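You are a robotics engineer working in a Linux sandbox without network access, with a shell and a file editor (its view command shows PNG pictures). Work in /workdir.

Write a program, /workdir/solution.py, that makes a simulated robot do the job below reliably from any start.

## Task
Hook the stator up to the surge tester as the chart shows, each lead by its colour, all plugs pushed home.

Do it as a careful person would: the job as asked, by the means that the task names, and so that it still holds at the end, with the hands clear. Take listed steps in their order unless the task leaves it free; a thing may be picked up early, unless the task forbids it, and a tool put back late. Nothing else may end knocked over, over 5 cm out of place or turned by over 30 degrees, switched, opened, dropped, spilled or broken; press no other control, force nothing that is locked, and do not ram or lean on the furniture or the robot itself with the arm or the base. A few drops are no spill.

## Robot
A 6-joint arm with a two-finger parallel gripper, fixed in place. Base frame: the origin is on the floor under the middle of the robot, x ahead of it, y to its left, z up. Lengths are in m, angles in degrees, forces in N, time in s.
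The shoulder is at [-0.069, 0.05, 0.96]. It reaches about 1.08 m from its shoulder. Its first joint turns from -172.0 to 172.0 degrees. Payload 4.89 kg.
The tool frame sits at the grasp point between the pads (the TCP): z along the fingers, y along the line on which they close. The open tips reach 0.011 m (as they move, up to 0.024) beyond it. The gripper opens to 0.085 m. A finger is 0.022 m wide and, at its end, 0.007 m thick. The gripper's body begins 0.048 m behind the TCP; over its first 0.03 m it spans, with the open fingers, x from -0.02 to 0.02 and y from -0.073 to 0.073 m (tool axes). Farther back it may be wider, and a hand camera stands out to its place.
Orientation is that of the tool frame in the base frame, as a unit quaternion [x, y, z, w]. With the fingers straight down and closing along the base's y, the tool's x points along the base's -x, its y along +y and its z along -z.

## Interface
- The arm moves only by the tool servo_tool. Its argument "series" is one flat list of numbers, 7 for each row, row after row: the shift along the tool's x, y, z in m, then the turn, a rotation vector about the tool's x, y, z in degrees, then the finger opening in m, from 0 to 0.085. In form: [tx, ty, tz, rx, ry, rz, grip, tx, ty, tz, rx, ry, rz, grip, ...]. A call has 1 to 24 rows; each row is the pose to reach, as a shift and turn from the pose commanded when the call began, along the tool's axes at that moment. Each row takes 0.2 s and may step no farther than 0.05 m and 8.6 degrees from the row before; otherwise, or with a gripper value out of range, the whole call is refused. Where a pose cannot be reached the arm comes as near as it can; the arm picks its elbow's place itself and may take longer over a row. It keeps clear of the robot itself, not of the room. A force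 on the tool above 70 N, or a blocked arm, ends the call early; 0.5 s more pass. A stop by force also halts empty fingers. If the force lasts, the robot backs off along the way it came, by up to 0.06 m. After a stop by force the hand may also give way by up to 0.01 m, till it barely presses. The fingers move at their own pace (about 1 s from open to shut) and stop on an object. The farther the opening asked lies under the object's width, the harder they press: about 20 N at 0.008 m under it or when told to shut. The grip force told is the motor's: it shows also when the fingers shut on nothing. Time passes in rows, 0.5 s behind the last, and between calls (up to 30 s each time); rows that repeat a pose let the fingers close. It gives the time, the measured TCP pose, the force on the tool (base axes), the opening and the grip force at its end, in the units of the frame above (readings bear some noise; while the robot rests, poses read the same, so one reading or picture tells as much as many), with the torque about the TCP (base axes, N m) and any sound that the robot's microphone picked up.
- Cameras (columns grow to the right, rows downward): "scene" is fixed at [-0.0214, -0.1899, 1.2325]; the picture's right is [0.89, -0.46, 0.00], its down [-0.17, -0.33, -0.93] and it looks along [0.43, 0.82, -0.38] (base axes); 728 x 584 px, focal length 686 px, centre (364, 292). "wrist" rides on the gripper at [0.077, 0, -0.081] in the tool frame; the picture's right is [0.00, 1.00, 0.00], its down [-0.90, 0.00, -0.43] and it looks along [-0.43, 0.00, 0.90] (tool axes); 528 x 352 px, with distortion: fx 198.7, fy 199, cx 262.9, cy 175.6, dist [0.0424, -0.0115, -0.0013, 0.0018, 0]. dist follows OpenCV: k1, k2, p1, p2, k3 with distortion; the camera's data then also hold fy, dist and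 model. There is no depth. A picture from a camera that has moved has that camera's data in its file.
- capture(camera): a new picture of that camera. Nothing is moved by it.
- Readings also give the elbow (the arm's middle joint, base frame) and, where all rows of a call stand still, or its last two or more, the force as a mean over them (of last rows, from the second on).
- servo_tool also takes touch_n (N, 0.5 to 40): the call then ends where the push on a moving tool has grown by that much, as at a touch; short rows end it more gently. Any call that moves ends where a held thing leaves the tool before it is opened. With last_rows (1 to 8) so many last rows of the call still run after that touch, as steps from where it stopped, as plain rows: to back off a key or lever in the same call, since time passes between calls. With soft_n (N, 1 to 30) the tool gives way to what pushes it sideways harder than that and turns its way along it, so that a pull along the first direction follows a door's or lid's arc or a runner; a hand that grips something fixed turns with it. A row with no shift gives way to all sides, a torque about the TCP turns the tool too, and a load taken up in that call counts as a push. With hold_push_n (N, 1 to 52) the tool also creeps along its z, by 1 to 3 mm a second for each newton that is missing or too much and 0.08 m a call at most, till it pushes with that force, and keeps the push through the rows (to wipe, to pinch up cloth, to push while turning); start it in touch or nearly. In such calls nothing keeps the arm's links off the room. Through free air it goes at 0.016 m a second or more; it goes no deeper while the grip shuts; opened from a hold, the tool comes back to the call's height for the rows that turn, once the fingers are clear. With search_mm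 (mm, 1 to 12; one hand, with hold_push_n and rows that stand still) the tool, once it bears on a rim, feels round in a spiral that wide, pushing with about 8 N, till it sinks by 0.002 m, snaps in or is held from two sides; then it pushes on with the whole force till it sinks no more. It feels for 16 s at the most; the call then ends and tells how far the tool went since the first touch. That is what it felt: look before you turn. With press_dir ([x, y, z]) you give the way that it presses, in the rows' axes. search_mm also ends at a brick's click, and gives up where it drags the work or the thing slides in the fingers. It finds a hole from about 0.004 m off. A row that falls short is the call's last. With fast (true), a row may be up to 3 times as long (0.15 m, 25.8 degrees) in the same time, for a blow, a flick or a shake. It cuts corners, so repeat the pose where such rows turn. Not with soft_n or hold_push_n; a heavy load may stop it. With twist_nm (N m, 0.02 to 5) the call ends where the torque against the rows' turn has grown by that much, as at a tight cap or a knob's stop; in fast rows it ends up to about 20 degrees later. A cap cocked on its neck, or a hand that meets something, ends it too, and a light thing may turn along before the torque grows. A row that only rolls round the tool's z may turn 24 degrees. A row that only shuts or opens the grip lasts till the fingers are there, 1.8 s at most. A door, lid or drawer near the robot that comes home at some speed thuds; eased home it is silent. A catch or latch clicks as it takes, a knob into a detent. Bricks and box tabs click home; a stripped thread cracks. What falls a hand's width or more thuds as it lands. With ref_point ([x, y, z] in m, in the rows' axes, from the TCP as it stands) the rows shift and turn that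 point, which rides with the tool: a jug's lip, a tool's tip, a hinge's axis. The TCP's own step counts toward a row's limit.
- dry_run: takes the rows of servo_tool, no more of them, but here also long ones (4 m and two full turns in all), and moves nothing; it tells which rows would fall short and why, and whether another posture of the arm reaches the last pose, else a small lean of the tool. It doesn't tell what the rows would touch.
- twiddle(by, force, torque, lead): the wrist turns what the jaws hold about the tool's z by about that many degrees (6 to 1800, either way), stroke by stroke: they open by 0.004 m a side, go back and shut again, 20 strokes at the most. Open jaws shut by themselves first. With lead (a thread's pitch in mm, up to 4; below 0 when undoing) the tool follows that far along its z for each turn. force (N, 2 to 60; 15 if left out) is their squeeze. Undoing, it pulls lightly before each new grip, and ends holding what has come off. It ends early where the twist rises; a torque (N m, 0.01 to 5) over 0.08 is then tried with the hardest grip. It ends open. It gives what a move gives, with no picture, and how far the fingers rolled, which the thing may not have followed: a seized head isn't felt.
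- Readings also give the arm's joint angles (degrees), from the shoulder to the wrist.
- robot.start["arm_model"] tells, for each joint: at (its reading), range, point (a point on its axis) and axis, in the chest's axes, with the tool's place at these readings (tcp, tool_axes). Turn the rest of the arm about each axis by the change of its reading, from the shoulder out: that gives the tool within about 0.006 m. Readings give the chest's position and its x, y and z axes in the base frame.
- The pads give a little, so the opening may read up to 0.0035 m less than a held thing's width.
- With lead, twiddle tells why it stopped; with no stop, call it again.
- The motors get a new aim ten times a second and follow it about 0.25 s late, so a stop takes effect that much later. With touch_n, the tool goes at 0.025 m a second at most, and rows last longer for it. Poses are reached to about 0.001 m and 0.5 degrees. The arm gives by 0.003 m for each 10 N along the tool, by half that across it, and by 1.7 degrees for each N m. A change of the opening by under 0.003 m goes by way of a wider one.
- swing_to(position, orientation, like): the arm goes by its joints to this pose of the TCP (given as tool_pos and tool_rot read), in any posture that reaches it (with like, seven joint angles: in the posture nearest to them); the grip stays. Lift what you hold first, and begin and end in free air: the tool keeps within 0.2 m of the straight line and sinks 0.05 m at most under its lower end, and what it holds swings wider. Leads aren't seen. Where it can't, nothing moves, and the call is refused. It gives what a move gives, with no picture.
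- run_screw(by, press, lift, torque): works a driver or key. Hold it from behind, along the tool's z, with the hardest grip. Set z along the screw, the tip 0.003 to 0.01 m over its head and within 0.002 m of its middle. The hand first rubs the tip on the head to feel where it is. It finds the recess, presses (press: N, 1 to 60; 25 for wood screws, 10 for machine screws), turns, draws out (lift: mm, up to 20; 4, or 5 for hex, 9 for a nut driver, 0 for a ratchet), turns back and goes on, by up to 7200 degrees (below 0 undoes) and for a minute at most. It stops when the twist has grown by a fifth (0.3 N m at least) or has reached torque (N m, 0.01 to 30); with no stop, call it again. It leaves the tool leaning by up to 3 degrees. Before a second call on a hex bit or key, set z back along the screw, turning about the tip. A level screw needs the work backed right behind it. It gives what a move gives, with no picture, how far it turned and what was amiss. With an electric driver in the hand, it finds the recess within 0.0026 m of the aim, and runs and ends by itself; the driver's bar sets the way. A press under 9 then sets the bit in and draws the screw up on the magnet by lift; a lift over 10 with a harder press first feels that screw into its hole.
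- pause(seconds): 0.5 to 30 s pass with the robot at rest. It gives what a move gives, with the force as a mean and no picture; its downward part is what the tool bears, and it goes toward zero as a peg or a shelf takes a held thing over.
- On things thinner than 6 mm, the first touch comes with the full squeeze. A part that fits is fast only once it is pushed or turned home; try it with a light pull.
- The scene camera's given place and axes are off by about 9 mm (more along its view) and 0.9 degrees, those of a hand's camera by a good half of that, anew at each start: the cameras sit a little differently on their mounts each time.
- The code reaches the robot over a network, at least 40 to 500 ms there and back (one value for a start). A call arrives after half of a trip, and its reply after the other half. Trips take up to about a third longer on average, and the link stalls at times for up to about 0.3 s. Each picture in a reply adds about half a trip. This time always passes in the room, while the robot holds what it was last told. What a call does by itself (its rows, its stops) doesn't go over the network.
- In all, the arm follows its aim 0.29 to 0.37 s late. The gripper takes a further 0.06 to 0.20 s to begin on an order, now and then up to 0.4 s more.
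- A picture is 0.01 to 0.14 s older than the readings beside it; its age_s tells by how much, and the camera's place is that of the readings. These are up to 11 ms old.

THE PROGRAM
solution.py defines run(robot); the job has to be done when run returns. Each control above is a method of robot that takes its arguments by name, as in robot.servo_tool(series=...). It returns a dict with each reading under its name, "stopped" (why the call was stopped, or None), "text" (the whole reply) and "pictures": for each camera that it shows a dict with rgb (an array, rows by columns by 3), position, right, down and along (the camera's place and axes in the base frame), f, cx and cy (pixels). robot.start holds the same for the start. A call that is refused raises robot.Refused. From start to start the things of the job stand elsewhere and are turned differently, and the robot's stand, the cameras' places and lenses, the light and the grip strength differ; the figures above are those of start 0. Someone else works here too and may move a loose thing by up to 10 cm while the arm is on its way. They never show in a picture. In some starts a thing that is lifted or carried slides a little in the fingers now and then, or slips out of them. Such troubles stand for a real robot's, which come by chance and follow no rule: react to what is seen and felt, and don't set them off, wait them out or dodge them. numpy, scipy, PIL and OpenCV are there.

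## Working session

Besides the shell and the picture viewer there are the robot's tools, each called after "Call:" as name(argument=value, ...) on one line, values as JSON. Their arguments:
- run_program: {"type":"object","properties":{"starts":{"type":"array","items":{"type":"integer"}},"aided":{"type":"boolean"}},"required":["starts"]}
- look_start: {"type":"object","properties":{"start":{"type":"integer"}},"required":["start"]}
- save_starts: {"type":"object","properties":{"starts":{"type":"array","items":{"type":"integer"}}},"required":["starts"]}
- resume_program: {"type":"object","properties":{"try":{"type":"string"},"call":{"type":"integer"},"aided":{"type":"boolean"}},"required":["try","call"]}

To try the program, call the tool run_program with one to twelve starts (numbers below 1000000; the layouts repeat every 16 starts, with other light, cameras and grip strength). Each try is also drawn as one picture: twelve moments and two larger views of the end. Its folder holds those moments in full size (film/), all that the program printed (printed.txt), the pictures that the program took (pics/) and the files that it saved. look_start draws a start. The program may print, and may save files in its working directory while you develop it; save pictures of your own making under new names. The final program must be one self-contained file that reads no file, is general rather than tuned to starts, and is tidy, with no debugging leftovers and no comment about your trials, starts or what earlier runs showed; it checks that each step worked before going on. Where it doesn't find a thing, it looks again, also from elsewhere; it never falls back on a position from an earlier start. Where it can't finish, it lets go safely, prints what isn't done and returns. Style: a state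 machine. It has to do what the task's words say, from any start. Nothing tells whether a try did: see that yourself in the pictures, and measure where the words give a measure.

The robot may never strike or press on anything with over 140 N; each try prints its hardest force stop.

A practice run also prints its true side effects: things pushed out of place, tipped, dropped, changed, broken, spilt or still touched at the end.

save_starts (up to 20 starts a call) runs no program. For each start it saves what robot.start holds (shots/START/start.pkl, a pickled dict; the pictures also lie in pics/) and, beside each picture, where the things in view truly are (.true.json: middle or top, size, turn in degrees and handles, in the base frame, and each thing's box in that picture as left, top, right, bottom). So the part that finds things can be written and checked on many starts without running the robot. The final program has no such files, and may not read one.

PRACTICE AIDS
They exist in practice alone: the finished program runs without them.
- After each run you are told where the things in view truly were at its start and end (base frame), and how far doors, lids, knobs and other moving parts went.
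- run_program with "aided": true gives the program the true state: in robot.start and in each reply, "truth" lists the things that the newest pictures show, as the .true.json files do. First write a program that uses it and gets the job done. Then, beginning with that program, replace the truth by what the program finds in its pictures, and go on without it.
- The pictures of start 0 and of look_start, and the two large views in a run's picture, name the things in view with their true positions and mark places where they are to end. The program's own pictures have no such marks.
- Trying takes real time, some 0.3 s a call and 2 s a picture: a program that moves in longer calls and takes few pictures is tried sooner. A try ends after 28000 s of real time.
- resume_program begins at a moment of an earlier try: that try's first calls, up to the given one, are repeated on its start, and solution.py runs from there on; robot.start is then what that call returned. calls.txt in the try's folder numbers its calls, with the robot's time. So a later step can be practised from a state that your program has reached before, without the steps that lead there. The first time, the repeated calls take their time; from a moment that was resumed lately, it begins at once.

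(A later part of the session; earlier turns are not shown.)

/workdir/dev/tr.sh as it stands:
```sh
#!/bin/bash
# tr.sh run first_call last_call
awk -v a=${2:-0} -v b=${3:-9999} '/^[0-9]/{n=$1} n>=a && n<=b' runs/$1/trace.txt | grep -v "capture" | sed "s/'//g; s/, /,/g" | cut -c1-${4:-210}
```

View /workdir/tmp/m.png

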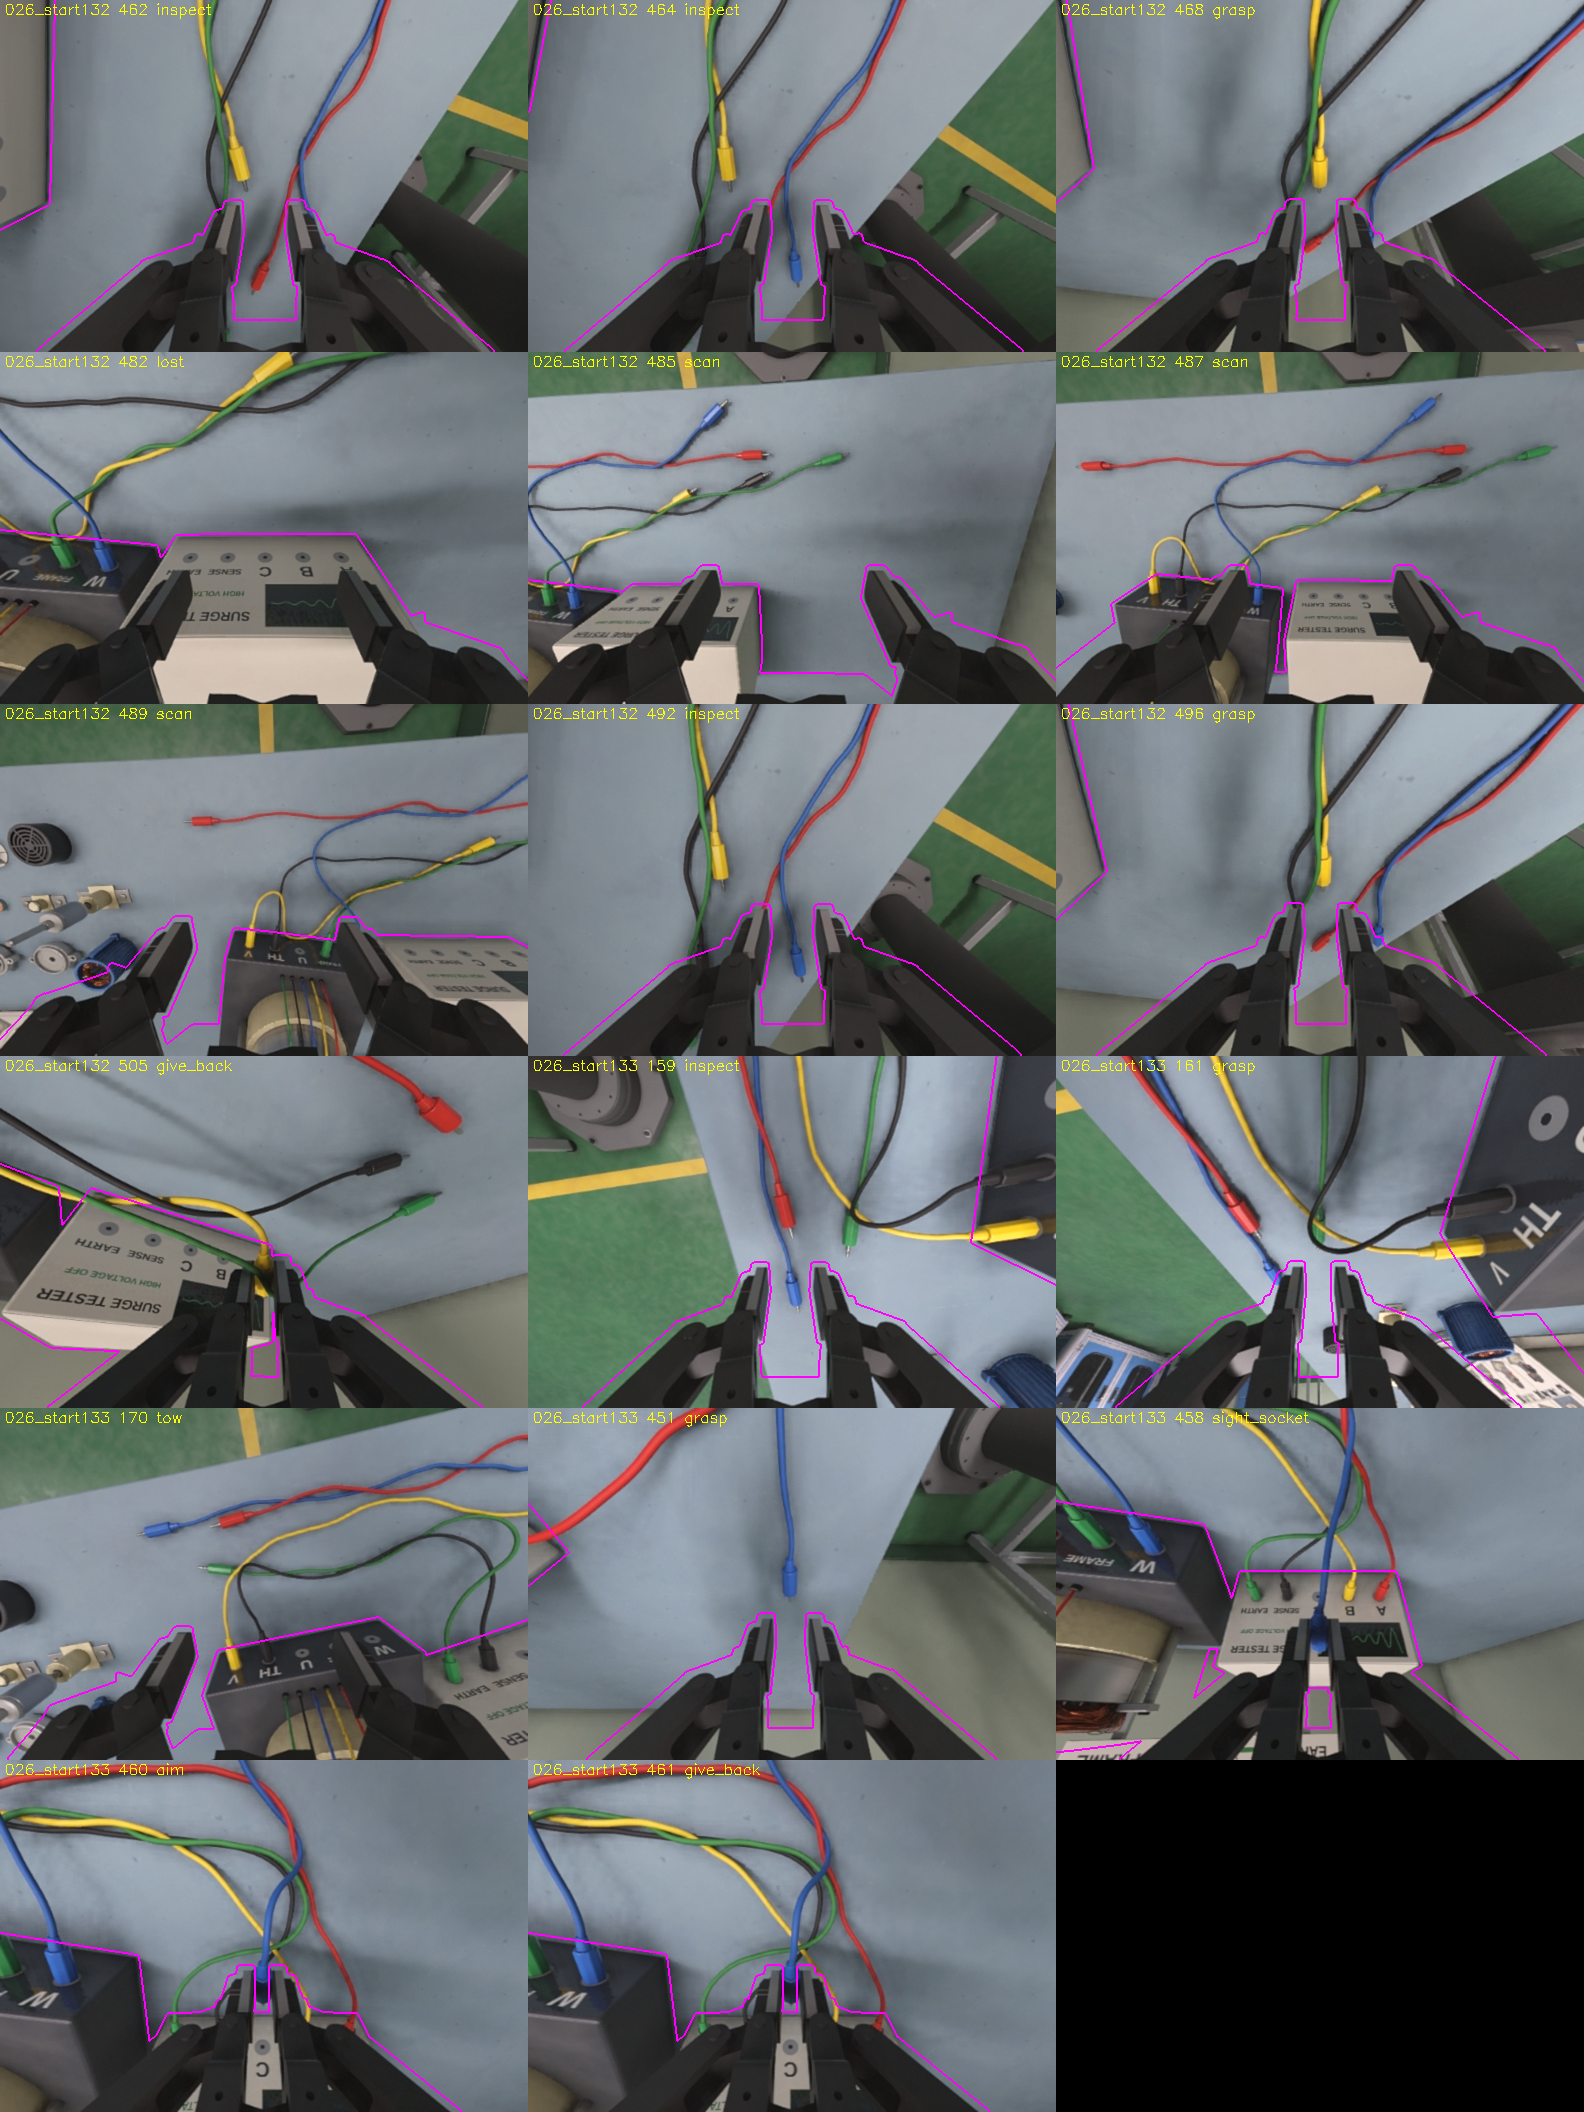

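```bash
cd /workdir && wc -l src/p*.py && cat src/p6_job.py
```

```text
   221 src/p1_base.py
   224 src/p2_panel.py
   362 src/p3_leads.py
   160 src/p4_arm.py
   271 src/p5_plan.py
   744 src/p6_job.py
  1982 total


# ---------------------------------------------------------------- the job

# The chart's wiring as colour: (tester's socket, stator's socket), and the sockets' labels from left to right.
CHART = {"red": ("A", "U"), "yellow": ("B", "V"), "blue": ("C", "W"),
         "black": ("SENSE", "TH"), "green": ("EARTH", "FRAME")}
LABELS = (("A", "B", "C", "SENSE", "EARTH"), ("W", "FRAME", "U", "TH", "V"))
WIDE_OPEN = 0.085
CARRY_Z, SIGHT_Z, CLEAR_Z = BENCH_Z + 0.062, BENCH_Z + 0.125, BENCH_Z + 0.26
PUSH_FORCE, PUSH_STIFFNESS = 16.0, 3000.0
SIDESTEPS = ((0.0, 0.0), (-0.05, 0.1), (0.05, -0.1), (-0.1, -0.05), (0.03, 0.15))
MOST_STEPS, MOST_ROUNDS, MOST_PEELS, MOST_TROUBLES = 900, 5, 12, 6


class Socket:
    """A socket, and the colour of the plug that belongs in it."""

    def __init__(self, panel, index, label, colour):
        self.panel, self.index, self.label, self.colour = panel, index, label, colour
        self.goes, self.times_put_off = Counter(), 0

    @property
    def place(self):
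        return self.panel.socket(self.index)

    @property
    def yaw(self):
        return self.panel.yaw

    def plug(self, out=0.0):
        """The plug as it sits here, `out` short of home."""
        return Plug(self.colour, self.place - (BODY_HALF + out) * heading(self.yaw), self.yaw)


class Job:
    """A state machine: each state is a method that returns the next state; `finish` is the last."""

    def __init__(self, robot):
        self.robot, self.arm = robot, Arm(robot)
        self.panels = [Panel("tester", shades=(1.0, 0.6, 0.17), most_pull=25.0, depth=0.17, height=0.125),
                       Panel("stator", shades=(0.35, 1.0, 0.2), most_pull=45.0, depth=0.19, height=0.075,
                             tower=(0.012, 0.19, 0.09, 0.185))]
        self.sockets = [Socket(panel, labels.index(ends[side]), ends[side], colour)
                        for colour, ends in CHART.items()
                        for side, (panel, labels) in enumerate(zip(self.panels, LABELS))]
        self.seated, self.put_off = [], []  # sockets that have their plugs, and those left for later
        self.proud = {}  # socket: how far its plug stands out
        self.loose, self.snagged = {}, set()  # colour: plugs on the bench; colours whose lead was felt to hang
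        self.plan = Planner(self.arm, self.panels, self.seated)
        self.area = self.first_view = self.overview = self.close_up = None
        self.plug = self.socket = self.pinch = self.hold = None  # the work in hand
        self.roll, self.rounds, self.astray, self.checked = 0.0, 0, False, False
        self.tried_spots, self.goes = [], Counter()

    def run(self):
        state = self.find_bench
        for _ in range(MOST_STEPS):
            if state == self.finish:
                break
            try:
                state = state()
            except (self.robot.Refused, ValueError, IndexError, cv2.error) as trouble:
                print(f"Step {state.__name__} failed: {trouble}")
                self.goes["trouble"] += 1
                state = self.start_over if self.goes["trouble"] <= MOST_TROUBLES else self.finish
        self.finish()

    # ------------------------------------------------------------ steps that states share

    def may_retry(self, what, limit):
        """Count one more go at something for the chosen socket; tells whether it is within the limit."""
        self.socket.goes[what] += 1
        return self.socket.goes[what] <= limit

    def take_up_again(self, sockets):
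        """Give these sockets a fresh set of goes."""
        for socket in sockets:
            socket.goes.clear()
        self.put_off = [socket for socket in self.put_off if socket not in sockets]

    def sidestep(self, what, yaw):
        """A shift of the viewpoint that differs each time that something is looked for."""
        ahead, aside = SIDESTEPS[self.goes[what] % len(SIDESTEPS)]
        self.goes[what] += 1
        return ahead * heading(yaw) + aside * left_of(yaw)

    def travel(self, goal, opening):
        """Take the empty hand to a goal over everything on the bench, feeling its way on the last stretch down."""
        arm = self.arm
        if all(panel.pose is not None for panel in self.panels):
            rise, over, _ = self.plan.way_over(arm.pose, goal, max(opening, arm.opening))
        else:
            rise, over = arm.pose.raised_to(CLEAR_Z), goal.raised_to(CLEAR_Z)
        if rise.place[2] > arm.pose.place[2] + 0.005:
            arm.follow([rise])
        arm.grip = opening
        if not arm.follow([over]) and (arm.reply["stopped"] or not arm.swing(over)):
            return False
        return over.place[2] < goal.place[2] + 0.001 or arm.follow([goal], touch_n=8)

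    def look_at(self, target, poses, opening=WIDE_OPEN):
        """A view from the first of these poses that has room and is in reach.

        If none will do, they are swung about the target toward the robot and drawn back from it.
        """
        axis = left_of(np.arctan2(target[1], target[0]))
        changes = sorted(((swing, back) for swing in range(0, 41, 8) for back in np.arange(0, 0.17, 0.02)),
                         key=lambda change: change[0] / 8 + change[1] / 0.03)
        for (swing, back), pose in product(changes, poses):
            rotation, sight = turn(-rad(swing) * axis), pose.carry(CAMERA_MOUNT) - target
            offset = pose.place - target + back * sight / np.linalg.norm(sight)
            pose = Pose.from_axes(target + rotation @ offset, rotation @ pose.axes)
            if self.plan.room(pose, opening) > 0.02 and self.arm.reaches(pose):
                self.travel(pose, opening)
                break
        return self.arm.look()

    def look_from(self, camera, yaw, tilt, roll=0.0):
        """A view of the bench from this camera place, or from as near it as room and reach allow."""
        pose = Pose.with_camera_at(camera, yaw, tilt, roll)
        sight = pose.axes @ CAMERA_SIGHT
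        return self.look_at(camera + sight * (BENCH_Z + SOCKET_HEIGHT - camera[2]) / sight[2], [pose])

    def leads_in(self, view, hand_margin=2):
        return LeadView(view, self.panels, hand_margin)

    def map_of(self, views, middle, half_size):
        bench = BenchMap([self.leads_in(view) for view in views], middle, half_size)
        bench.cut_off(self.plan.edge_distance(bench.grid) < 0)
        return bench

    def open_sockets(self, colour):
        return [socket for socket in self.sockets if socket.colour == colour and socket not in self.seated]

    def anchor(self, colour):
        """Where the lead's other plug is seated, if it is."""
        return next((socket.place for socket in self.seated if socket.colour == colour), None)

    def loose_plugs(self, bench, colour):
        """The plugs of a colour on a map, leaving out the seated ones."""
        def is_seated(plug):
            return any(np.linalg.norm(np.cross(ray / np.linalg.norm(ray), socket.plug().place - plug.place)) < 0.018
                       for socket in self.seated if socket.colour == colour
                       for ray in (seen.view.place - plug.place for seen in bench.views))

        return [plug for plug in bench.plugs(colour) if not is_seated(plug)]

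    def find_again(self, bench):
        """Update the chosen plug from a new map; returns how far it was from where it was thought to be, or None."""
        old = self.plug
        found = [plug for plug in self.loose_plugs(bench, old.colour) if np.linalg.norm(plug.place - old.place) < 0.15]
        if not found:
            return None
        self.close_up = bench
        self.replace_plug(min(found[:2], key=lambda plug: np.linalg.norm(plug.place - old.place)))
        return np.linalg.norm(self.plug.along(0.03) - old.along(0.03)) + np.linalg.norm(self.plug.place - old.place)

    def replace_plug(self, plug):
        known = self.loose[plug.colour]
        known[known.index(self.plug)] = plug
        self.plug = plug

    def map_around_plug(self):
        """Map the chosen plug with a good stretch of its cable; tells whether it is still there."""
        middle, yaw = at_height(self.plug.along(-0.05), BENCH_Z), self.plan.yaw
        view = self.look_from(middle - 0.04 * heading(yaw) + 0.24 * UP, yaw, rad(-10))
        return self.find_again(self.map_of([view], middle, 0.3)) is not None

    def touch_down(self, pinch):
        """Bring the finger tips down and just off again; returns how far above the bench they met something."""
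        arm = self.arm
        arm.grip = pinch.opening
        if arm.settle(pinch.pose.shifted(0.022 * UP), touch_n=4) and arm.nudge(-0.017 * UP, 0.005, touch_n=3):
            arm.nudge(-0.009 * UP, 0.0012, touch_n=2)
        height = arm.pose.place[2] - pinch.pose.place[2]
        arm.nudge((max(arm.force[2], 0.0) / 3300 + 0.0007) * UP)
        return height

    def pinch_cable(self, pinch):
        """Come down around a cable and shut the fingers; tells whether they have it."""
        if not self.travel(pinch.pose.shifted(0.05 * UP), pinch.opening) or self.touch_down(pinch) > 0.0045:
            return False
        self.arm.set_grip(0.0)
        return 0.002 < self.arm.opening < 0.0095

    def haul(self, goal, most):
        """Pull a pinched cable to a place, swinging round where it is taut; tells whether the hand got there."""
        arm, taut, stalls = self.arm, False, 0
        for _ in range(60):
            way, pull = at_height(goal - arm.pose.place, 0.0), at_height(arm.force, 0.0)
            distance, tension = np.linalg.norm(way), np.linalg.norm(pull)
            if distance < 0.012:
                return True
            if arm.opening < 0.0015 or stalls > 5:
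                break
            if not taut:
                taut = not arm.nudge(way, 0.01, touch_n=8)
                continue
            step = way / distance * 0.008
            if tension > 4:
                outward = -pull / tension
                step -= outward * max(step @ outward - (most - tension) / PUSH_STIFFNESS, 0.0)
            if self.plan.room(arm.pose.shifted(step), 0.003) < 0.002:
                break
            stalls = stalls + 1 if np.linalg.norm(step) < 0.0015 else 0
            arm.nudge(step, 0.004)
            taut = np.linalg.norm(arm.force) > 3
        return False

    def draw(self, hook):
        """Set the shut fingers down behind a cable and draw them back."""
        arm, ahead = self.arm, heading(hook.pose.yaw)
        if self.travel(hook.pose.shifted(0.05 * UP), 0.0) and self.touch_down(hook) < 0.003:
            arm.nudge(-hook.stroke * ahead, 0.005, touch_n=6)
            arm.nudge(0.004 * ahead + 0.003 * UP)
        else:
            self.tried_spots.append(hook.pose.place)
        self.withdraw()

    def shift_cable(self, pinch, end):
        """Pinch a cable and lay it down where the hand's pose is `end`; tells whether it got there."""
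        arm, arrived = self.arm, False
        self.tried_spots.append(pinch.pose.place)
        if self.pinch_cable(pinch):
            arrived = arm.follow([pinch.pose.shifted(0.016 * UP), end.shifted(0.016 * UP)], 0.01, touch_n=5)
            self.lower_to(pinch.pose.place[2] + 0.001)
        self.let_go(pinch.opening)
        self.withdraw()
        return arrived

    def still_held(self):
        """Whether the fingers are as far apart as a plug's body is wide."""
        return 0.0105 < self.arm.opening < 0.0145

    def lower_to(self, z):
        self.arm.nudge(min(z - self.arm.pose.place[2], 0.0) * UP, 0.003, touch_n=2.5)

    def let_go(self, opening=RELEASE):
        self.arm.set_grip(opening)
        self.hold = None

    def withdraw(self):
        self.arm.follow([self.arm.pose.raised_to(BENCH_Z + 0.1)], 0.02)

    def free_hand(self):
        """Lay down what the hand holds and raise it clear."""
        if self.arm.grip == 0.0:
            self.lower_to(BENCH_Z + 0.03)
            self.let_go()
        self.arm.follow([self.arm.pose.raised_to(CLEAR_Z)])

    def before_socket(self, z, tilt=None):
        """The hand's pose that has the held plug well before its socket at this height."""
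        return self.hold.pose_for(at_height(self.socket.plug(STAND_OFF).place, z), self.socket.yaw, tilt=tilt)

    def short_of_home(self):
        """How far the held plug has yet to go into its socket."""
        return (self.socket.plug().place - self.hold.plug(self.arm.pose).place) @ heading(self.socket.yaw)

    # ------------------------------------------------------------ finding things

    def find_bench(self):
        """Find the leads in the first pictures, or else by looking round from where the hand is."""
        arm = self.arm
        views = [] if self.area else [View(picture) for picture in self.robot.start["pictures"].values()]
        self.area = find_work_area(views) if views else None
        for _ in range(6):
            if self.area:
                return self.find_panels
            pose = Pose(arm.pose.raised_to(CLEAR_Z).place, arm.pose.yaw + rad(60), rad(15))
            if arm.reaches(pose) and self.travel(pose, WIDE_OPEN):
                views.append(arm.look())
            self.area = find_work_area(views + [View(self.robot.capture(camera="scene")["pictures"]["scene"])])
        return self.find_panels if self.area else self.finish

    def find_panels(self):
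        """Find both faces from above the leads."""
        middle, yaw = self.area
        if self.goes["panels"] >= 2 * len(SIDESTEPS):
            return self.finish
        camera = middle - 0.11 * heading(yaw) + 0.3 * UP + self.sidestep("panels", yaw)
        self.travel(Pose.with_camera_at(camera, yaw, rad(22)), WIDE_OPEN)
        self.first_view = self.arm.look()
        if all([panel.search(self.first_view, middle + 0.15 * heading(yaw), yaw)
                or (panel.labels and panel.is_in_place(self.first_view)) for panel in self.panels]):
            self.astray, self.goes["panels"] = False, 0
            return self.scan if all(panel.labels for panel in self.panels) else self.measure_panels
        return self.find_panels if self.goes["panels"] % len(SIDESTEPS) else self.find_bench

    def measure_panels(self):
        """See each face from three sides, to fix the faces and the hand camera's mount together."""
        seen = [panel.sight(self.first_view, 0.008) for panel in self.panels]
        mount, miss = self.arm.mount, np.inf
        for panel in self.panels:
            for swing, tilt, roll, distance in ((-30, 15, -10, 0.24), (0, 30, 0, 0.22), (30, 15, 10, 0.24)):
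                yaw, tilt, roll = panel.yaw + rad(swing), rad(tilt), rad(roll)
                sight = hand_axes(yaw, tilt, roll) @ CAMERA_SIGHT
                view = self.look_from(panel.pose[:3] - distance * sight, yaw, tilt, roll)
                for other, sightings in zip(self.panels, seen):
                    sightings += other.sight(view, 0.012)
< truncated lines 310-446 >
...  return self.scan
        return self.choose

    def peel(self):
        """Peel a lead out from under a box that stands on it."""
        arm, pinch = self.arm, self.pinch
        self.tried_spots.append(pinch.pose.place)
        if self.pinch_cable(pinch):
            start, clear, end = pinch.way
            arm.nudge((start.place[2] - arm.pose.place[2]) * UP, 0.005, touch_n=8)
            if self.haul(clear.place, pinch.most_pull):
                self.haul(end.place, pinch.most_pull)
            if self.plan.way_is_clear([arm.pose, clear], 0.003, 0.008):
                arm.follow([clear], 0.02, touch_n=6)
            self.lower_to(pinch.pose.place[2] + 0.002)
        self.let_go(pinch.opening)
        self.withdraw()
        self.snagged.discard(self.plug.colour)
        return self.find_panels

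    def draw_out(self):
        """Hook a cable that lies too near the boxes and draw it into the open."""
        if not self.map_around_plug():
            return self.scan
        hook = self.plan.hook(self.plug, self.close_up, self.tried_spots)
        if hook is None or not self.may_retry("draw", 6):
            return self.postpone
        self.draw(hook)
        return self.inspect

    def tow(self):
        """Take a hemmed-in plug by its cable to a free spot."""
        if not self.map_around_plug():
            return self.scan
        plug = self.plug
        pinch = self.plan.cable_pinch(plug, self.close_up, self.tried_spots)
        spot = self.plan.free_spot(plug, self.close_up, self.anchor(plug.colour), towed=True)
        if pinch is None or spot is None:
            return self.draw_out
        if not self.may_retry("tow", 4):
            return self.postpone
        end = pinch.pose.shifted(at_height(spot.place - plug.place, 0.0))
        if not self.plan.way_is_clear([pinch.pose, end], pinch.opening, 0.005):
            return self.draw_out
        if self.shift_cable(pinch, end):
            self.replace_plug(spot)
        return self.inspect

    def fetch(self):
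        """Follow the cable from a seated plug and pull in its other end, which is hidden or hangs over the edge."""
        socket, inward = self.socket, heading(self.plan.yaw)
        middle = at_height(socket.place, BENCH_Z) - 0.17 * inward
        view = self.look_from(middle + 0.3 * UP + 0.5 * self.sidestep("fetch", self.plan.yaw), self.plan.yaw, rad(-8))
        bench = self.map_of([view], middle, 0.4)
        seated = Plug(socket.colour, view.on_level(view.project(socket.plug().place), REST_Z)[0], socket.yaw)
        cable = bench.cable(seated, LEAD_LENGTH)[::-1]
        if len(cable) > 30:
            end = Plug(socket.colour, cable[0], 0.0)
            end.cable = cable[:-20]
            pinch = self.plan.cable_pinch(end, bench, self.tried_spots)
            goal = pinch and self.plan.pull_in(pinch, cable[0])
            if goal:
                self.shift_cable(pinch, goal)
        return self.scan

    def grasp(self):
        """Look once more from the grasp's own direction, come down around the plug and shut the fingers."""
        arm = self.arm
        if not self.may_retry("grasp", 6):
            return self.postpone
        if not self.travel(self.pinch.pose.shifted(0.05 * UP), self.pinch.opening):
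            return self.find_panels
        plug, agreement = fit_lying_plug(self.close_up.views + [self.leads_in(arm.look())], self.plug)
        self.pinch = self.plan.grasp(plug, self.close_up, 0.002)
        if agreement < 0.5 or self.pinch is None:
            return self.inspect
        if plug.place[2] < REST_Z + 0.0015:
            plug = Plug(plug.colour, at_height(plug.place, REST_Z), plug.yaw)
        height = self.touch_down(self.pinch)
        if height < 0.007:
            arm.set_grip(0.0)
        hindered = arm.opening > 0.0142
        if hindered and height < 0.005 and self.may_retry("grip higher", 1):
            self.let_go(self.pinch.opening)
            arm.nudge((0.005 - max(height, 0.0)) * UP)
            arm.set_grip(0.0)
            height = 0.005
        if not 0.0105 < arm.opening < 0.0142:
            self.let_go(self.pinch.opening)
            self.withdraw()
            return self.tow if hindered else self.inspect
        self.hold = Hold(Plug(plug.colour, plug.place, arm.pose.yaw, plug.pitch), arm.pose)
        self.hold.place[1] = 0.0
        shallowness = height - (plug.place[2] - REST_Z)
        if shallowness > 0.0035 or (shallowness > 0.0015 and self.may_retry("deepen", 2)):
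            return self.put_down
        return self.carry

    def give_back(self):
        """Map what lies under the hand, so that the plug can be put down there."""
        self.close_up = self.map_of([self.arm.look()], self.arm.pose.place, 0.2)
        return self.put_down

    def put_down(self):
        """Lay the held plug on a free spot, to take it afresh."""
        arm = self.arm
        plug = self.hold.plug(arm.pose)
        spot = self.plan.free_spot(plug, self.close_up, self.anchor(plug.colour)) or plug
        lifted = arm.pose.shifted(max(REST_Z + 0.02 - plug.place[2], 0.0) * UP)
        goal = Pose(lifted.place + at_height(spot.place - plug.place, 0.0), spot.yaw, rad(20))
        arm.follow([lifted] + (self.plan.way_round(lifted, goal, self.hold) or []), 0.02, touch_n=4)
        self.lower_to(arm.pose.place[2] + REST_Z - self.hold.plug(arm.pose).place[2])
        plug = self.hold.plug(arm.pose)
        self.replace_plug(Plug(plug.colour, at_height(plug.place, REST_Z), plug.yaw))
        self.let_go()
        self.withdraw()
        return self.find_panels if self.astray or self.plug.colour in self.snagged else self.inspect

    def lost(self):
        """The plug has left the fingers. They may still have its cable, and it may have stayed in its socket."""
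        if self.arm.opening > 0.002 and self.plan.room_above(self.arm.pose.shifted(-0.05 * UP), RELEASE) > 0.005:
            self.lower_to(BENCH_Z + 0.04)
        self.let_go()
        self.withdraw()
        self.review(self.socket.panel)
        return self.scan

    def start_over(self):
        """After a step that could not be carried out: free the hand and look at everything afresh."""
        self.free_hand()
        return self.find_panels if self.area else self.find_bench

    # ------------------------------------------------------------ plugging in

    def carry(self):
        """Lift the plug and bring it high before its socket."""
        arm = self.arm
        lifted = arm.pose.shifted(max(CARRY_Z - self.hold.plug(arm.pose).place[2], 0.0) * UP)
        way = self.plan.way_round(lifted, self.before_socket(SIGHT_Z, rad(31)), self.hold)
        arrived = way is not None and arm.follow([lifted] + way, 0.02, touch_n=4)
        if not self.still_held():
            return self.lost
        if not arrived:
            self.snagged.add(self.plug.colour)
        return self.sight_socket if arrived else self.give_back

    def sight_socket(self):
        """See past the fingers that the box is still in its place, and follow it if it is not."""
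        panel = self.socket.panel
        if panel.is_in_place(view := self.arm.look()):
            return self.aim
        if self.may_retry("follow", 3) and panel.search(view, self.plan.front, self.plan.yaw):
            return self.carry
        self.astray = True
        return self.give_back

    def aim(self):
        """Measure the plug in the hand with the bench behind it, then set the pin before the hole."""
        arm, socket = self.arm, self.socket
        arm.follow([self.before_socket(CARRY_Z, rad(3))], 0.02, touch_n=4)
        if not self.still_held():
            return self.lost
        hold, agreement = self.hold.refit(self.leads_in(arm.look(), 0))
        if agreement < 0.5:
            return self.give_back
        thought, seen = self.hold.plug(arm.pose), hold.plug(arm.pose)
        if max(np.linalg.norm(seen.along(end) - thought.along(end)) for end in (-0.013, 0.026)) > 0.0028:
            self.hold = hold
        self.hold.place[1] = hold.place[1]
        self.roll = self.plan.roll_at(socket, self.hold)
        if self.roll is None:
            return self.give_back
        near, before = (self.hold.pose_for(socket.plug(PIN_LENGTH + out).place, socket.yaw, self.roll)
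                        for out in (0.008, 0.004))
        way = [self.hold.pose_for(at_height(socket.plug(0.06).place, CARRY_Z), socket.yaw, self.roll),
               near.shifted((CARRY_Z - socket.place[2]) * UP), near]
        return self.push_home if arm.follow(way, 0.02, touch_n=4) and arm.settle(before) else self.back_off

    def back_off(self):
        """Take the plug back from a socket that it has not gone into."""
        arm, socket = self.arm, self.socket
        out = arm.pose.shifted(-0.022 * heading(socket.yaw))
        arm.follow([out, out.shifted(0.02 * UP - 0.03 * heading(socket.yaw))], 0.01, touch_n=14)
        if not self.still_held():
            return self.lost
        socket.goes["miss"] += 1
        return self.carry if socket.goes["miss"] % 2 else self.give_back

    def press(self):
        """Push the held plug on until it bottoms, easing off any side load; tells whether it snapped in on the way.

        The force stays under what would shift the box. A weak grip may slide along the plug before it is reached.
        """
        arm, ahead = self.arm, heading(self.socket.yaw)
        limit = -0.008
        for _ in range(10):
            if arm.heard("snap"):
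                limit = max(limit, self.short_of_home() - 0.004)
            if -arm.force @ ahead > PUSH_FORCE - 1.5 or self.short_of_home() < limit or not self.still_held():
                break
            arm.nudge((PUSH_FORCE * ahead + arm.force) / PUSH_STIFFNESS, 0.0015, rest=2)
        arm.nudge(min(arm.force @ ahead + 2, 0) / PUSH_STIFFNESS * ahead, 0.003, rest=2)
        return arm.heard("snap") and self.short_of_home() < PIN_LENGTH - 0.004

    def push_home(self):
        """Feel the pin into the hole and push until the plug snaps in; one that jams there is taken afresh."""
        arm, ahead = self.arm, heading(self.socket.yaw)
        arm.sounds.clear()
        arm.nudge((self.short_of_home() - 0.005) * ahead, 0.002, touch_n=3)
        if self.short_of_home() > PIN_LENGTH - 0.004:
            arm.nudge(np.zeros(3), rest=4, hold_push_n=9, search_mm=5, press_dir=(ahead @ arm.pose.axes).tolist())
        if not self.still_held() or self.short_of_home() > PIN_LENGTH - 0.0025:
            return self.back_off
        if not self.press():
            if arm.nudge(-0.005 * ahead, 0.0015, touch_n=8):
                return self.back_off
            self.proud[self.socket] = max(self.short_of_home(), 0.0)
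        self.seated.append(self.socket)
        self.checked = False
        self.loose[self.plug.colour].remove(self.plug)
        self.take_up_again([socket for socket in self.put_off if socket.times_put_off < 3])
        return self.release

    def reseat(self):
        """Take hold of a plug that stands proud of its socket and push it on."""
        arm = self.arm
        socket, gap = self.proud.popitem()
        self.socket = socket
        lying = Plug(socket.colour, (0.0, 0.0, REST_Z), 0.0)
        hold = Hold(lying, tips_on_bench(lying.along(-0.0015), 0.0, rad(20)))
        self.seated.remove(socket)
        self.roll = self.plan.roll_at(socket, hold)
        self.seated.append(socket)
        if self.roll is None:
            return self.choose
        pose = hold.pose_for(socket.plug(gap).place, socket.yaw, self.roll)
        way_in = self.way_out(pose)[::-1]
        if not self.travel(way_in[0], RELEASE):
            return self.choose
        if arm.follow(way_in[1:], 0.02, touch_n=4) and arm.settle(pose, touch_n=3):
            arm.set_grip(0.0)
            self.hold = hold
            arm.sounds.clear()
            if self.still_held():
                self.press()
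        return self.release

    def way_out(self, pose):
        """The poses by which the open hand leaves a seated plug."""
        ahead = heading(self.socket.yaw)
        up = turn(ahead * self.roll) @ UP
        return [pose.shifted(0.025 * up - 0.004 * ahead), pose.shifted(0.06 * up - 0.03 * ahead)]

    def release(self):
        """Let go of a seated plug and leave it upward."""
        self.let_go()
        self.arm.follow(self.way_out(self.arm.pose), 0.02)
        return self.choose

    # ------------------------------------------------------------ the end

    def check(self):
        """Look at every socket, at first with the least doubt counting; go on while anything is left to do."""
        self.rounds += 1
        self.take_up_again(self.sockets)
        doubt = len(self.seated) == len(self.sockets) and not self.checked and self.rounds < MOST_ROUNDS
        for panel in self.panels:
            self.review(panel, 0.0009 if doubt else 0.0022)
        self.checked = True
        if self.rounds >= MOST_ROUNDS or (len(self.seated) == len(self.sockets) and not self.proud):
            return self.finish
        return self.scan if len(self.seated) < len(self.sockets) else self.reseat

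    def review(self, panel, most_gap=0.0022):
        """Look at a panel's sockets, from elsewhere if need be, and see which have their plugs."""
        for _ in SIDESTEPS:
            camera = at_height(panel.pose[:3], BENCH_Z + 0.2) - 0.14 * heading(panel.yaw)
            view = self.look_from(camera + 0.3 * self.sidestep(panel.name, panel.yaw), panel.yaw, rad(8))
            if panel.is_in_place(view) or panel.search(view, self.plan.front, self.plan.yaw):
                rings = [right for _, right, rise, _ in panel.sight(view, 0.003) if not rise]
                seen = self.leads_in(view)
                for socket in self.sockets:
                    if socket.panel is panel:
                        self.judge(socket, any(np.isclose(rings, (socket.index - 2) * SOCKET_PITCH)), seen, most_gap)
                return

    def judge(self, socket, ring_shows, seen, most_gap):
        """Put the record of a socket right where a view clearly tells otherwise."""
        gap, agreement = fit_seated_plug(seen, socket.plug())
        if socket in self.seated and ring_shows and agreement < 0.45:
            self.seated.remove(socket)
        elif socket not in self.seated and not ring_shows and agreement > 0.75:
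            self.seated.append(socket)
            self.proud[socket] = max(gap, 0.0)
        elif socket in self.seated and agreement > 0.45 and gap > most_gap:
            self.proud[socket] = gap

    def finish(self):
        """Leave the hand empty and clear, and tell what is not done."""
        self.free_hand()
        missing = [f"{socket.colour} plug in {socket.label}" for socket in self.sockets
                   if socket not in self.seated or socket in self.proud]
        print("Not done: " + ", ".join(missing) if missing else "All ten plugs are home.")


def run(robot):
    Job(robot).run()
```

```bash
cd /workdir && dev/tr.sh 026_start133 440 500 220
```

```text
440 t1038.8 r4  p[0.3047,-0.7744,0.8014] F[-9.9,11.2,0.2] w0.0127 g42.6 
441 t1040.7 r4  p[0.3047,-0.7742,0.8011] F[-1.3,-0.2,-2.6] w0.0127 g42.7 
# press -> [True,hold[-2.0,0.8,23.0] y-0.0 t19.8,hold[-2.1,0.2,23.1] y0.2 t19.7]
# ===== release U red cpu27
442 t1042.6 r3  p[0.3049,-0.7737,0.8018] F[-0.2,-0.2,-0.6] w0.0215 g0.1 
443 t1044.7 r5  p[0.2835,-0.7535,0.8607] F[1.0,-0.1,0.3] w0.0215 g0.0 
# ===== choose U red cpu27
# ===== inspect C blue cpu27
444 t1046.1 r1  p[0.2833,-0.753,0.9002] F[-1.0,-0.5,0.1] w0.0215 g0.0 
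445 t1050.2 r15  p[0.4474,-0.357,0.9001] F[0.2,0.7,-0.2] w0.0306 g0.1 
446 t1054.4 r2 {touch_n: 8} p[0.4476,-0.3562,0.8245] F[0.2,-0.4,0.6] w0.0306 g0.0 
# loose_plugs -> [blue@[0.4809,-0.4226,0.7465] y47.3 p-0.0 c18]
# replace_plug -> blue@[0.4809,-0.4226,0.7465] y47.3 p-0.0 c18
# grasp -> pinch P[0.4742,-0.4299,0.7668] y47 t20 w24 cr0.00
# ===== grasp C blue cpu28
448 t1056.8 r2  p[0.4476,-0.3571,0.8991] F[-0.1,-0.4,-0.3] w0.0306 g0.0 
449 t1058.7 r4  p[0.4732,-0.4302,0.9007] F[0.0,-0.1,0.6] w0.0235 g0.0 
450 t1063.1 r3 {touch_n: 8} p[0.4729,-0.4298,0.8168] F[-0.6,-0.5,-0.7] w0.0235 g0.0 
# grasp -> pinch P[0.4745,-0.4299,0.7668] y48 t20 w24 cr0.01
452 t1066.1 r2 {touch_n: 4} p[0.4742,-0.4298,0.7886] F[-0.1,-0.4,-0.8] w0.0235 g0.0 
453 t1068.0 r4 {touch_n: 3} p[0.475,-0.4297,0.7715] F[0.0,1.1,-0.5] w0.0235 g0.1 
454 t1070.4 r8 {touch_n: 2} p[0.4749,-0.4299,0.7664] F[0.2,-0.3,0.0] w0.0235 g0.2 {stopped: stopped in row 7: the force on the tool changed by as much a}
455 t1071.8 r1  p[0.475,-0.4298,0.7664] F[-0.1,-0.4,0.6] w0.0235 g0.1 
# touch_down -> -0.0003
456 t1073.9 r3  p[0.4746,-0.4299,0.7667] F[0.1,-0.0,0.1] w0.0127 g42.5 
# ===== carry C blue cpu28
# way_round -> [P[0.4362,-0.5902,0.8831] y-32 t31]
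457 t1084.3 r15 {touch_n: 4} p[0.4358,-0.5902,0.8834] F[0.8,0.3,1.0] w0.0127 g42.4 
# ===== sight_socket C blue cpu28
# is_in_place -> True
# ===== aim C blue cpu28
459 t1088.6 r4 {touch_n: 4} p[0.4427,-0.5942,0.8242] F[-0.3,-0.3,0.5] w0.0127 g43.2 
# refit -> [hold[-2.1,0.0,22.3] y-0.0 t19.8,hold[1.3,0.6,26.6] y0.2 t46.1,1.0]
# roll_at -> None
# ===== give_back C blue cpu28
# ===== put_down C blue cpu28
# free_spot -> blue@[0.3899,-0.643,0.7465] y-31.8 p0.0
# way_round -> [P[0.3895,-0.6433,0.8243] y-32 t20]
462 t1094.8 r5 {touch_n: 4} p[0.3901,-0.6432,0.8221] F[0.0,-0.1,0.4] w0.0127 g42.7 
463 t1099.3 r17 {touch_n: 2.5} p[0.3895,-0.6433,0.7737] F[-0.1,-1.1,0.0] w0.0127 g42.9 
# replace_plug -> blue@[0.3974,-0.647,0.7465] y-31.4 p0.0
464 t1101.2 r3  p[0.3895,-0.6433,0.7737] F[-0.0,-0.1,0.1] w0.0225 g0.1 
465 t1103.1 r4  p[0.3896,-0.6431,0.8386] F[0.5,-0.3,0.4] w0.0225 g0.0 
# ===== inspect C blue cpu29
466 t1104.7 r2  p[0.3895,-0.6442,0.8995] F[-0.7,0.8,1.0] w0.0225 g0.1 
467 t1106.7 r4  p[0.4462,-0.6051,0.9] F[0.3,0.0,-0.1] w0.0304 g0.1 
468 t1110.8 r2 {touch_n: 8} p[0.4452,-0.6056,0.8234] F[-0.3,-0.4,0.4] w0.0304 g0.0 
# loose_plugs -> [blue@[0.3992,-0.6516,0.7465] y307.3 p-0.0 c37]
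# replace_plug -> blue@[0.3992,-0.6516,0.7465] y307.3 p-0.0 c37
# grasp -> pinch P[0.3933,-0.6437,0.7668] y307 t20 w24 cr1.43
# ===== grasp C blue cpu29
470 t1113.5 r2  p[0.4463,-0.6064,0.901] F[-0.6,0.4,-0.1] w0.0304 g0.0 
471 t1115.8 r6  p[0.3911,-0.6445,0.8991] F[0.2,0.1,0.7] w0.0235 g0.1 
472 t1120.3 r3 {touch_n: 8} p[0.3924,-0.6426,0.8164] F[0.4,-0.1,-1.0] w0.0235 g0.2 
# grasp -> pinch P[0.3958,-0.6427,0.7668] y289 t20 w30 cr0.77
474 t1123.2 r3 {touch_n: 4} p[0.3962,-0.6424,0.788] F[0.7,0.5,0.2] w0.0297 g0.1 
475 t1124.5 r1 {touch_n: 4} p[0.3941,-0.642,0.7891] F[-0.9,0.6,0.1] w0.0297 g0.1 
476 t1125.9 r1 {touch_n: 4} p[0.3955,-0.6431,0.7881] F[-0.9,-0.2,-1.1] w0.0297 g0.1 
477 t1127.8 r4 {touch_n: 3} p[0.3958,-0.6435,0.7718] F[-0.4,0.8,-0.9] w0.0297 g0.1 
478 t1130.4 r8 {touch_n: 2} p[0.3963,-0.6433,0.7659] F[0.2,0.5,0.9] w0.0297 g0.0 {stopped: stopped in row 8: the force on the tool changed by as much a}
479 t1131.7 r1  p[0.3966,-0.6432,0.7668] F[-0.2,0.0,-0.5] w0.0297 g0.1 
# touch_down -> -0.0008
480 t1134.0 r3  p[0.3968,-0.6433,0.7674] F[0.1,-0.3,1.4] w0.0127 g42.6 
# ===== carry C blue cpu29
# way_round -> [P[0.4369,-0.5907,0.884] y-32 t31]
481 t1140.9 r10 {touch_n: 4} p[0.4357,-0.5906,0.8838] F[-0.3,-1.0,-0.9] w0.0127 g43.0 
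# ===== sight_socket C blue cpu30
# is_in_place -> True
# ===== aim C blue cpu30
483 t1145.1 r4 {touch_n: 4} p[0.4442,-0.5962,0.8232] F[-1.0,-0.3,-1.0] w0.0127 g42.5 
# refit -> [hold[-0.8,0.0,22.6] y-0.0 t19.8,hold[0.6,1.1,24.1] y0.2 t50.3,0.5926]
# roll_at -> None
# ===== give_back C blue cpu30
# ===== put_down C blue cpu30
# free_spot -> blue@[0.3925,-0.6452,0.7465] y-31.5 p0.0
# way_round -> [P[0.3913,-0.6457,0.8233] y-31 t20]
486 t1151.4 r5 {touch_n: 4} p[0.391,-0.6451,0.8242] F[0.0,0.4,-0.4] w0.0127 g43.1 
487 t1156.3 r19 {touch_n: 2.5} p[0.3905,-0.645,0.77] F[0.2,0.2,-0.7] w0.0127 g42.7 
# replace_plug -> blue@[0.3983,-0.6482,0.7465] y-31.1 p0.0
488 t1158.2 r3  p[0.3905,-0.645,0.77] F[0.2,0.1,0.0] w0.0224 g0.0 
489 t1160.1 r4  p[0.3905,-0.645,0.8386] F[0.5,0.2,-0.2] w0.0224 g0.0 
# ===== inspect C blue cpu30
490 t1161.7 r2  p[0.3931,-0.6455,0.8991] F[-0.1,0.2,1.9] w0.0224 g0.0 
491 t1163.6 r4  p[0.4439,-0.6066,0.9003] F[-0.5,0.2,0.6] w0.03 g0.1 
492 t1167.8 r2 {touch_n: 8} p[0.4487,-0.6076,0.8244] F[-0.2,-0.3,-0.7] w0.03 g0.1 
# loose_plugs -> [blue@[0.3992,-0.6517,0.7465] y303.6 p-0.0 c36]
# replace_plug -> blue@[0.3992,-0.6517,0.7465] y303.6 p-0.0 c36
# grasp -> pinch P[0.3937,-0.6434,0.7668] y304 t20 w24 cr1.57
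# ===== grasp C blue cpu31
494 t1170.4 r2  p[0.4475,-0.6076,0.8999] F[-0.7,-0.2,0.6] w0.03 g0.0 
495 t1172.9 r7  p[0.3925,-0.643,0.8997] F[-0.5,-0.6,0.5] w0.0242 g0.0 
496 t1177.3 r3 {touch_n: 8} p[0.3927,-0.6416,0.8152] F[0.7,0.6,0.1] w0.0242 g0.1 
# grasp -> pinch P[0.3963,-0.6424,0.7668] y286 t20 w30 cr0.86
498 t1180.3 r3 {touch_n: 4} p[0.3964,-0.6432,0.7906] F[0.2,0.0,0.2] w0.0294 g0.1 
499 t1181.6 r1 {touch_n: 4} p[0.3959,-0.6421,0.7889] F[0.7,0.1,-0.6] w0.0294 g0.1 
500 t1183.5 r4 {touch_n: 3} p[0.395,-0.6423,0.7715] F[0.2,-0.1,0.7] w0.0294 g0.0 
```

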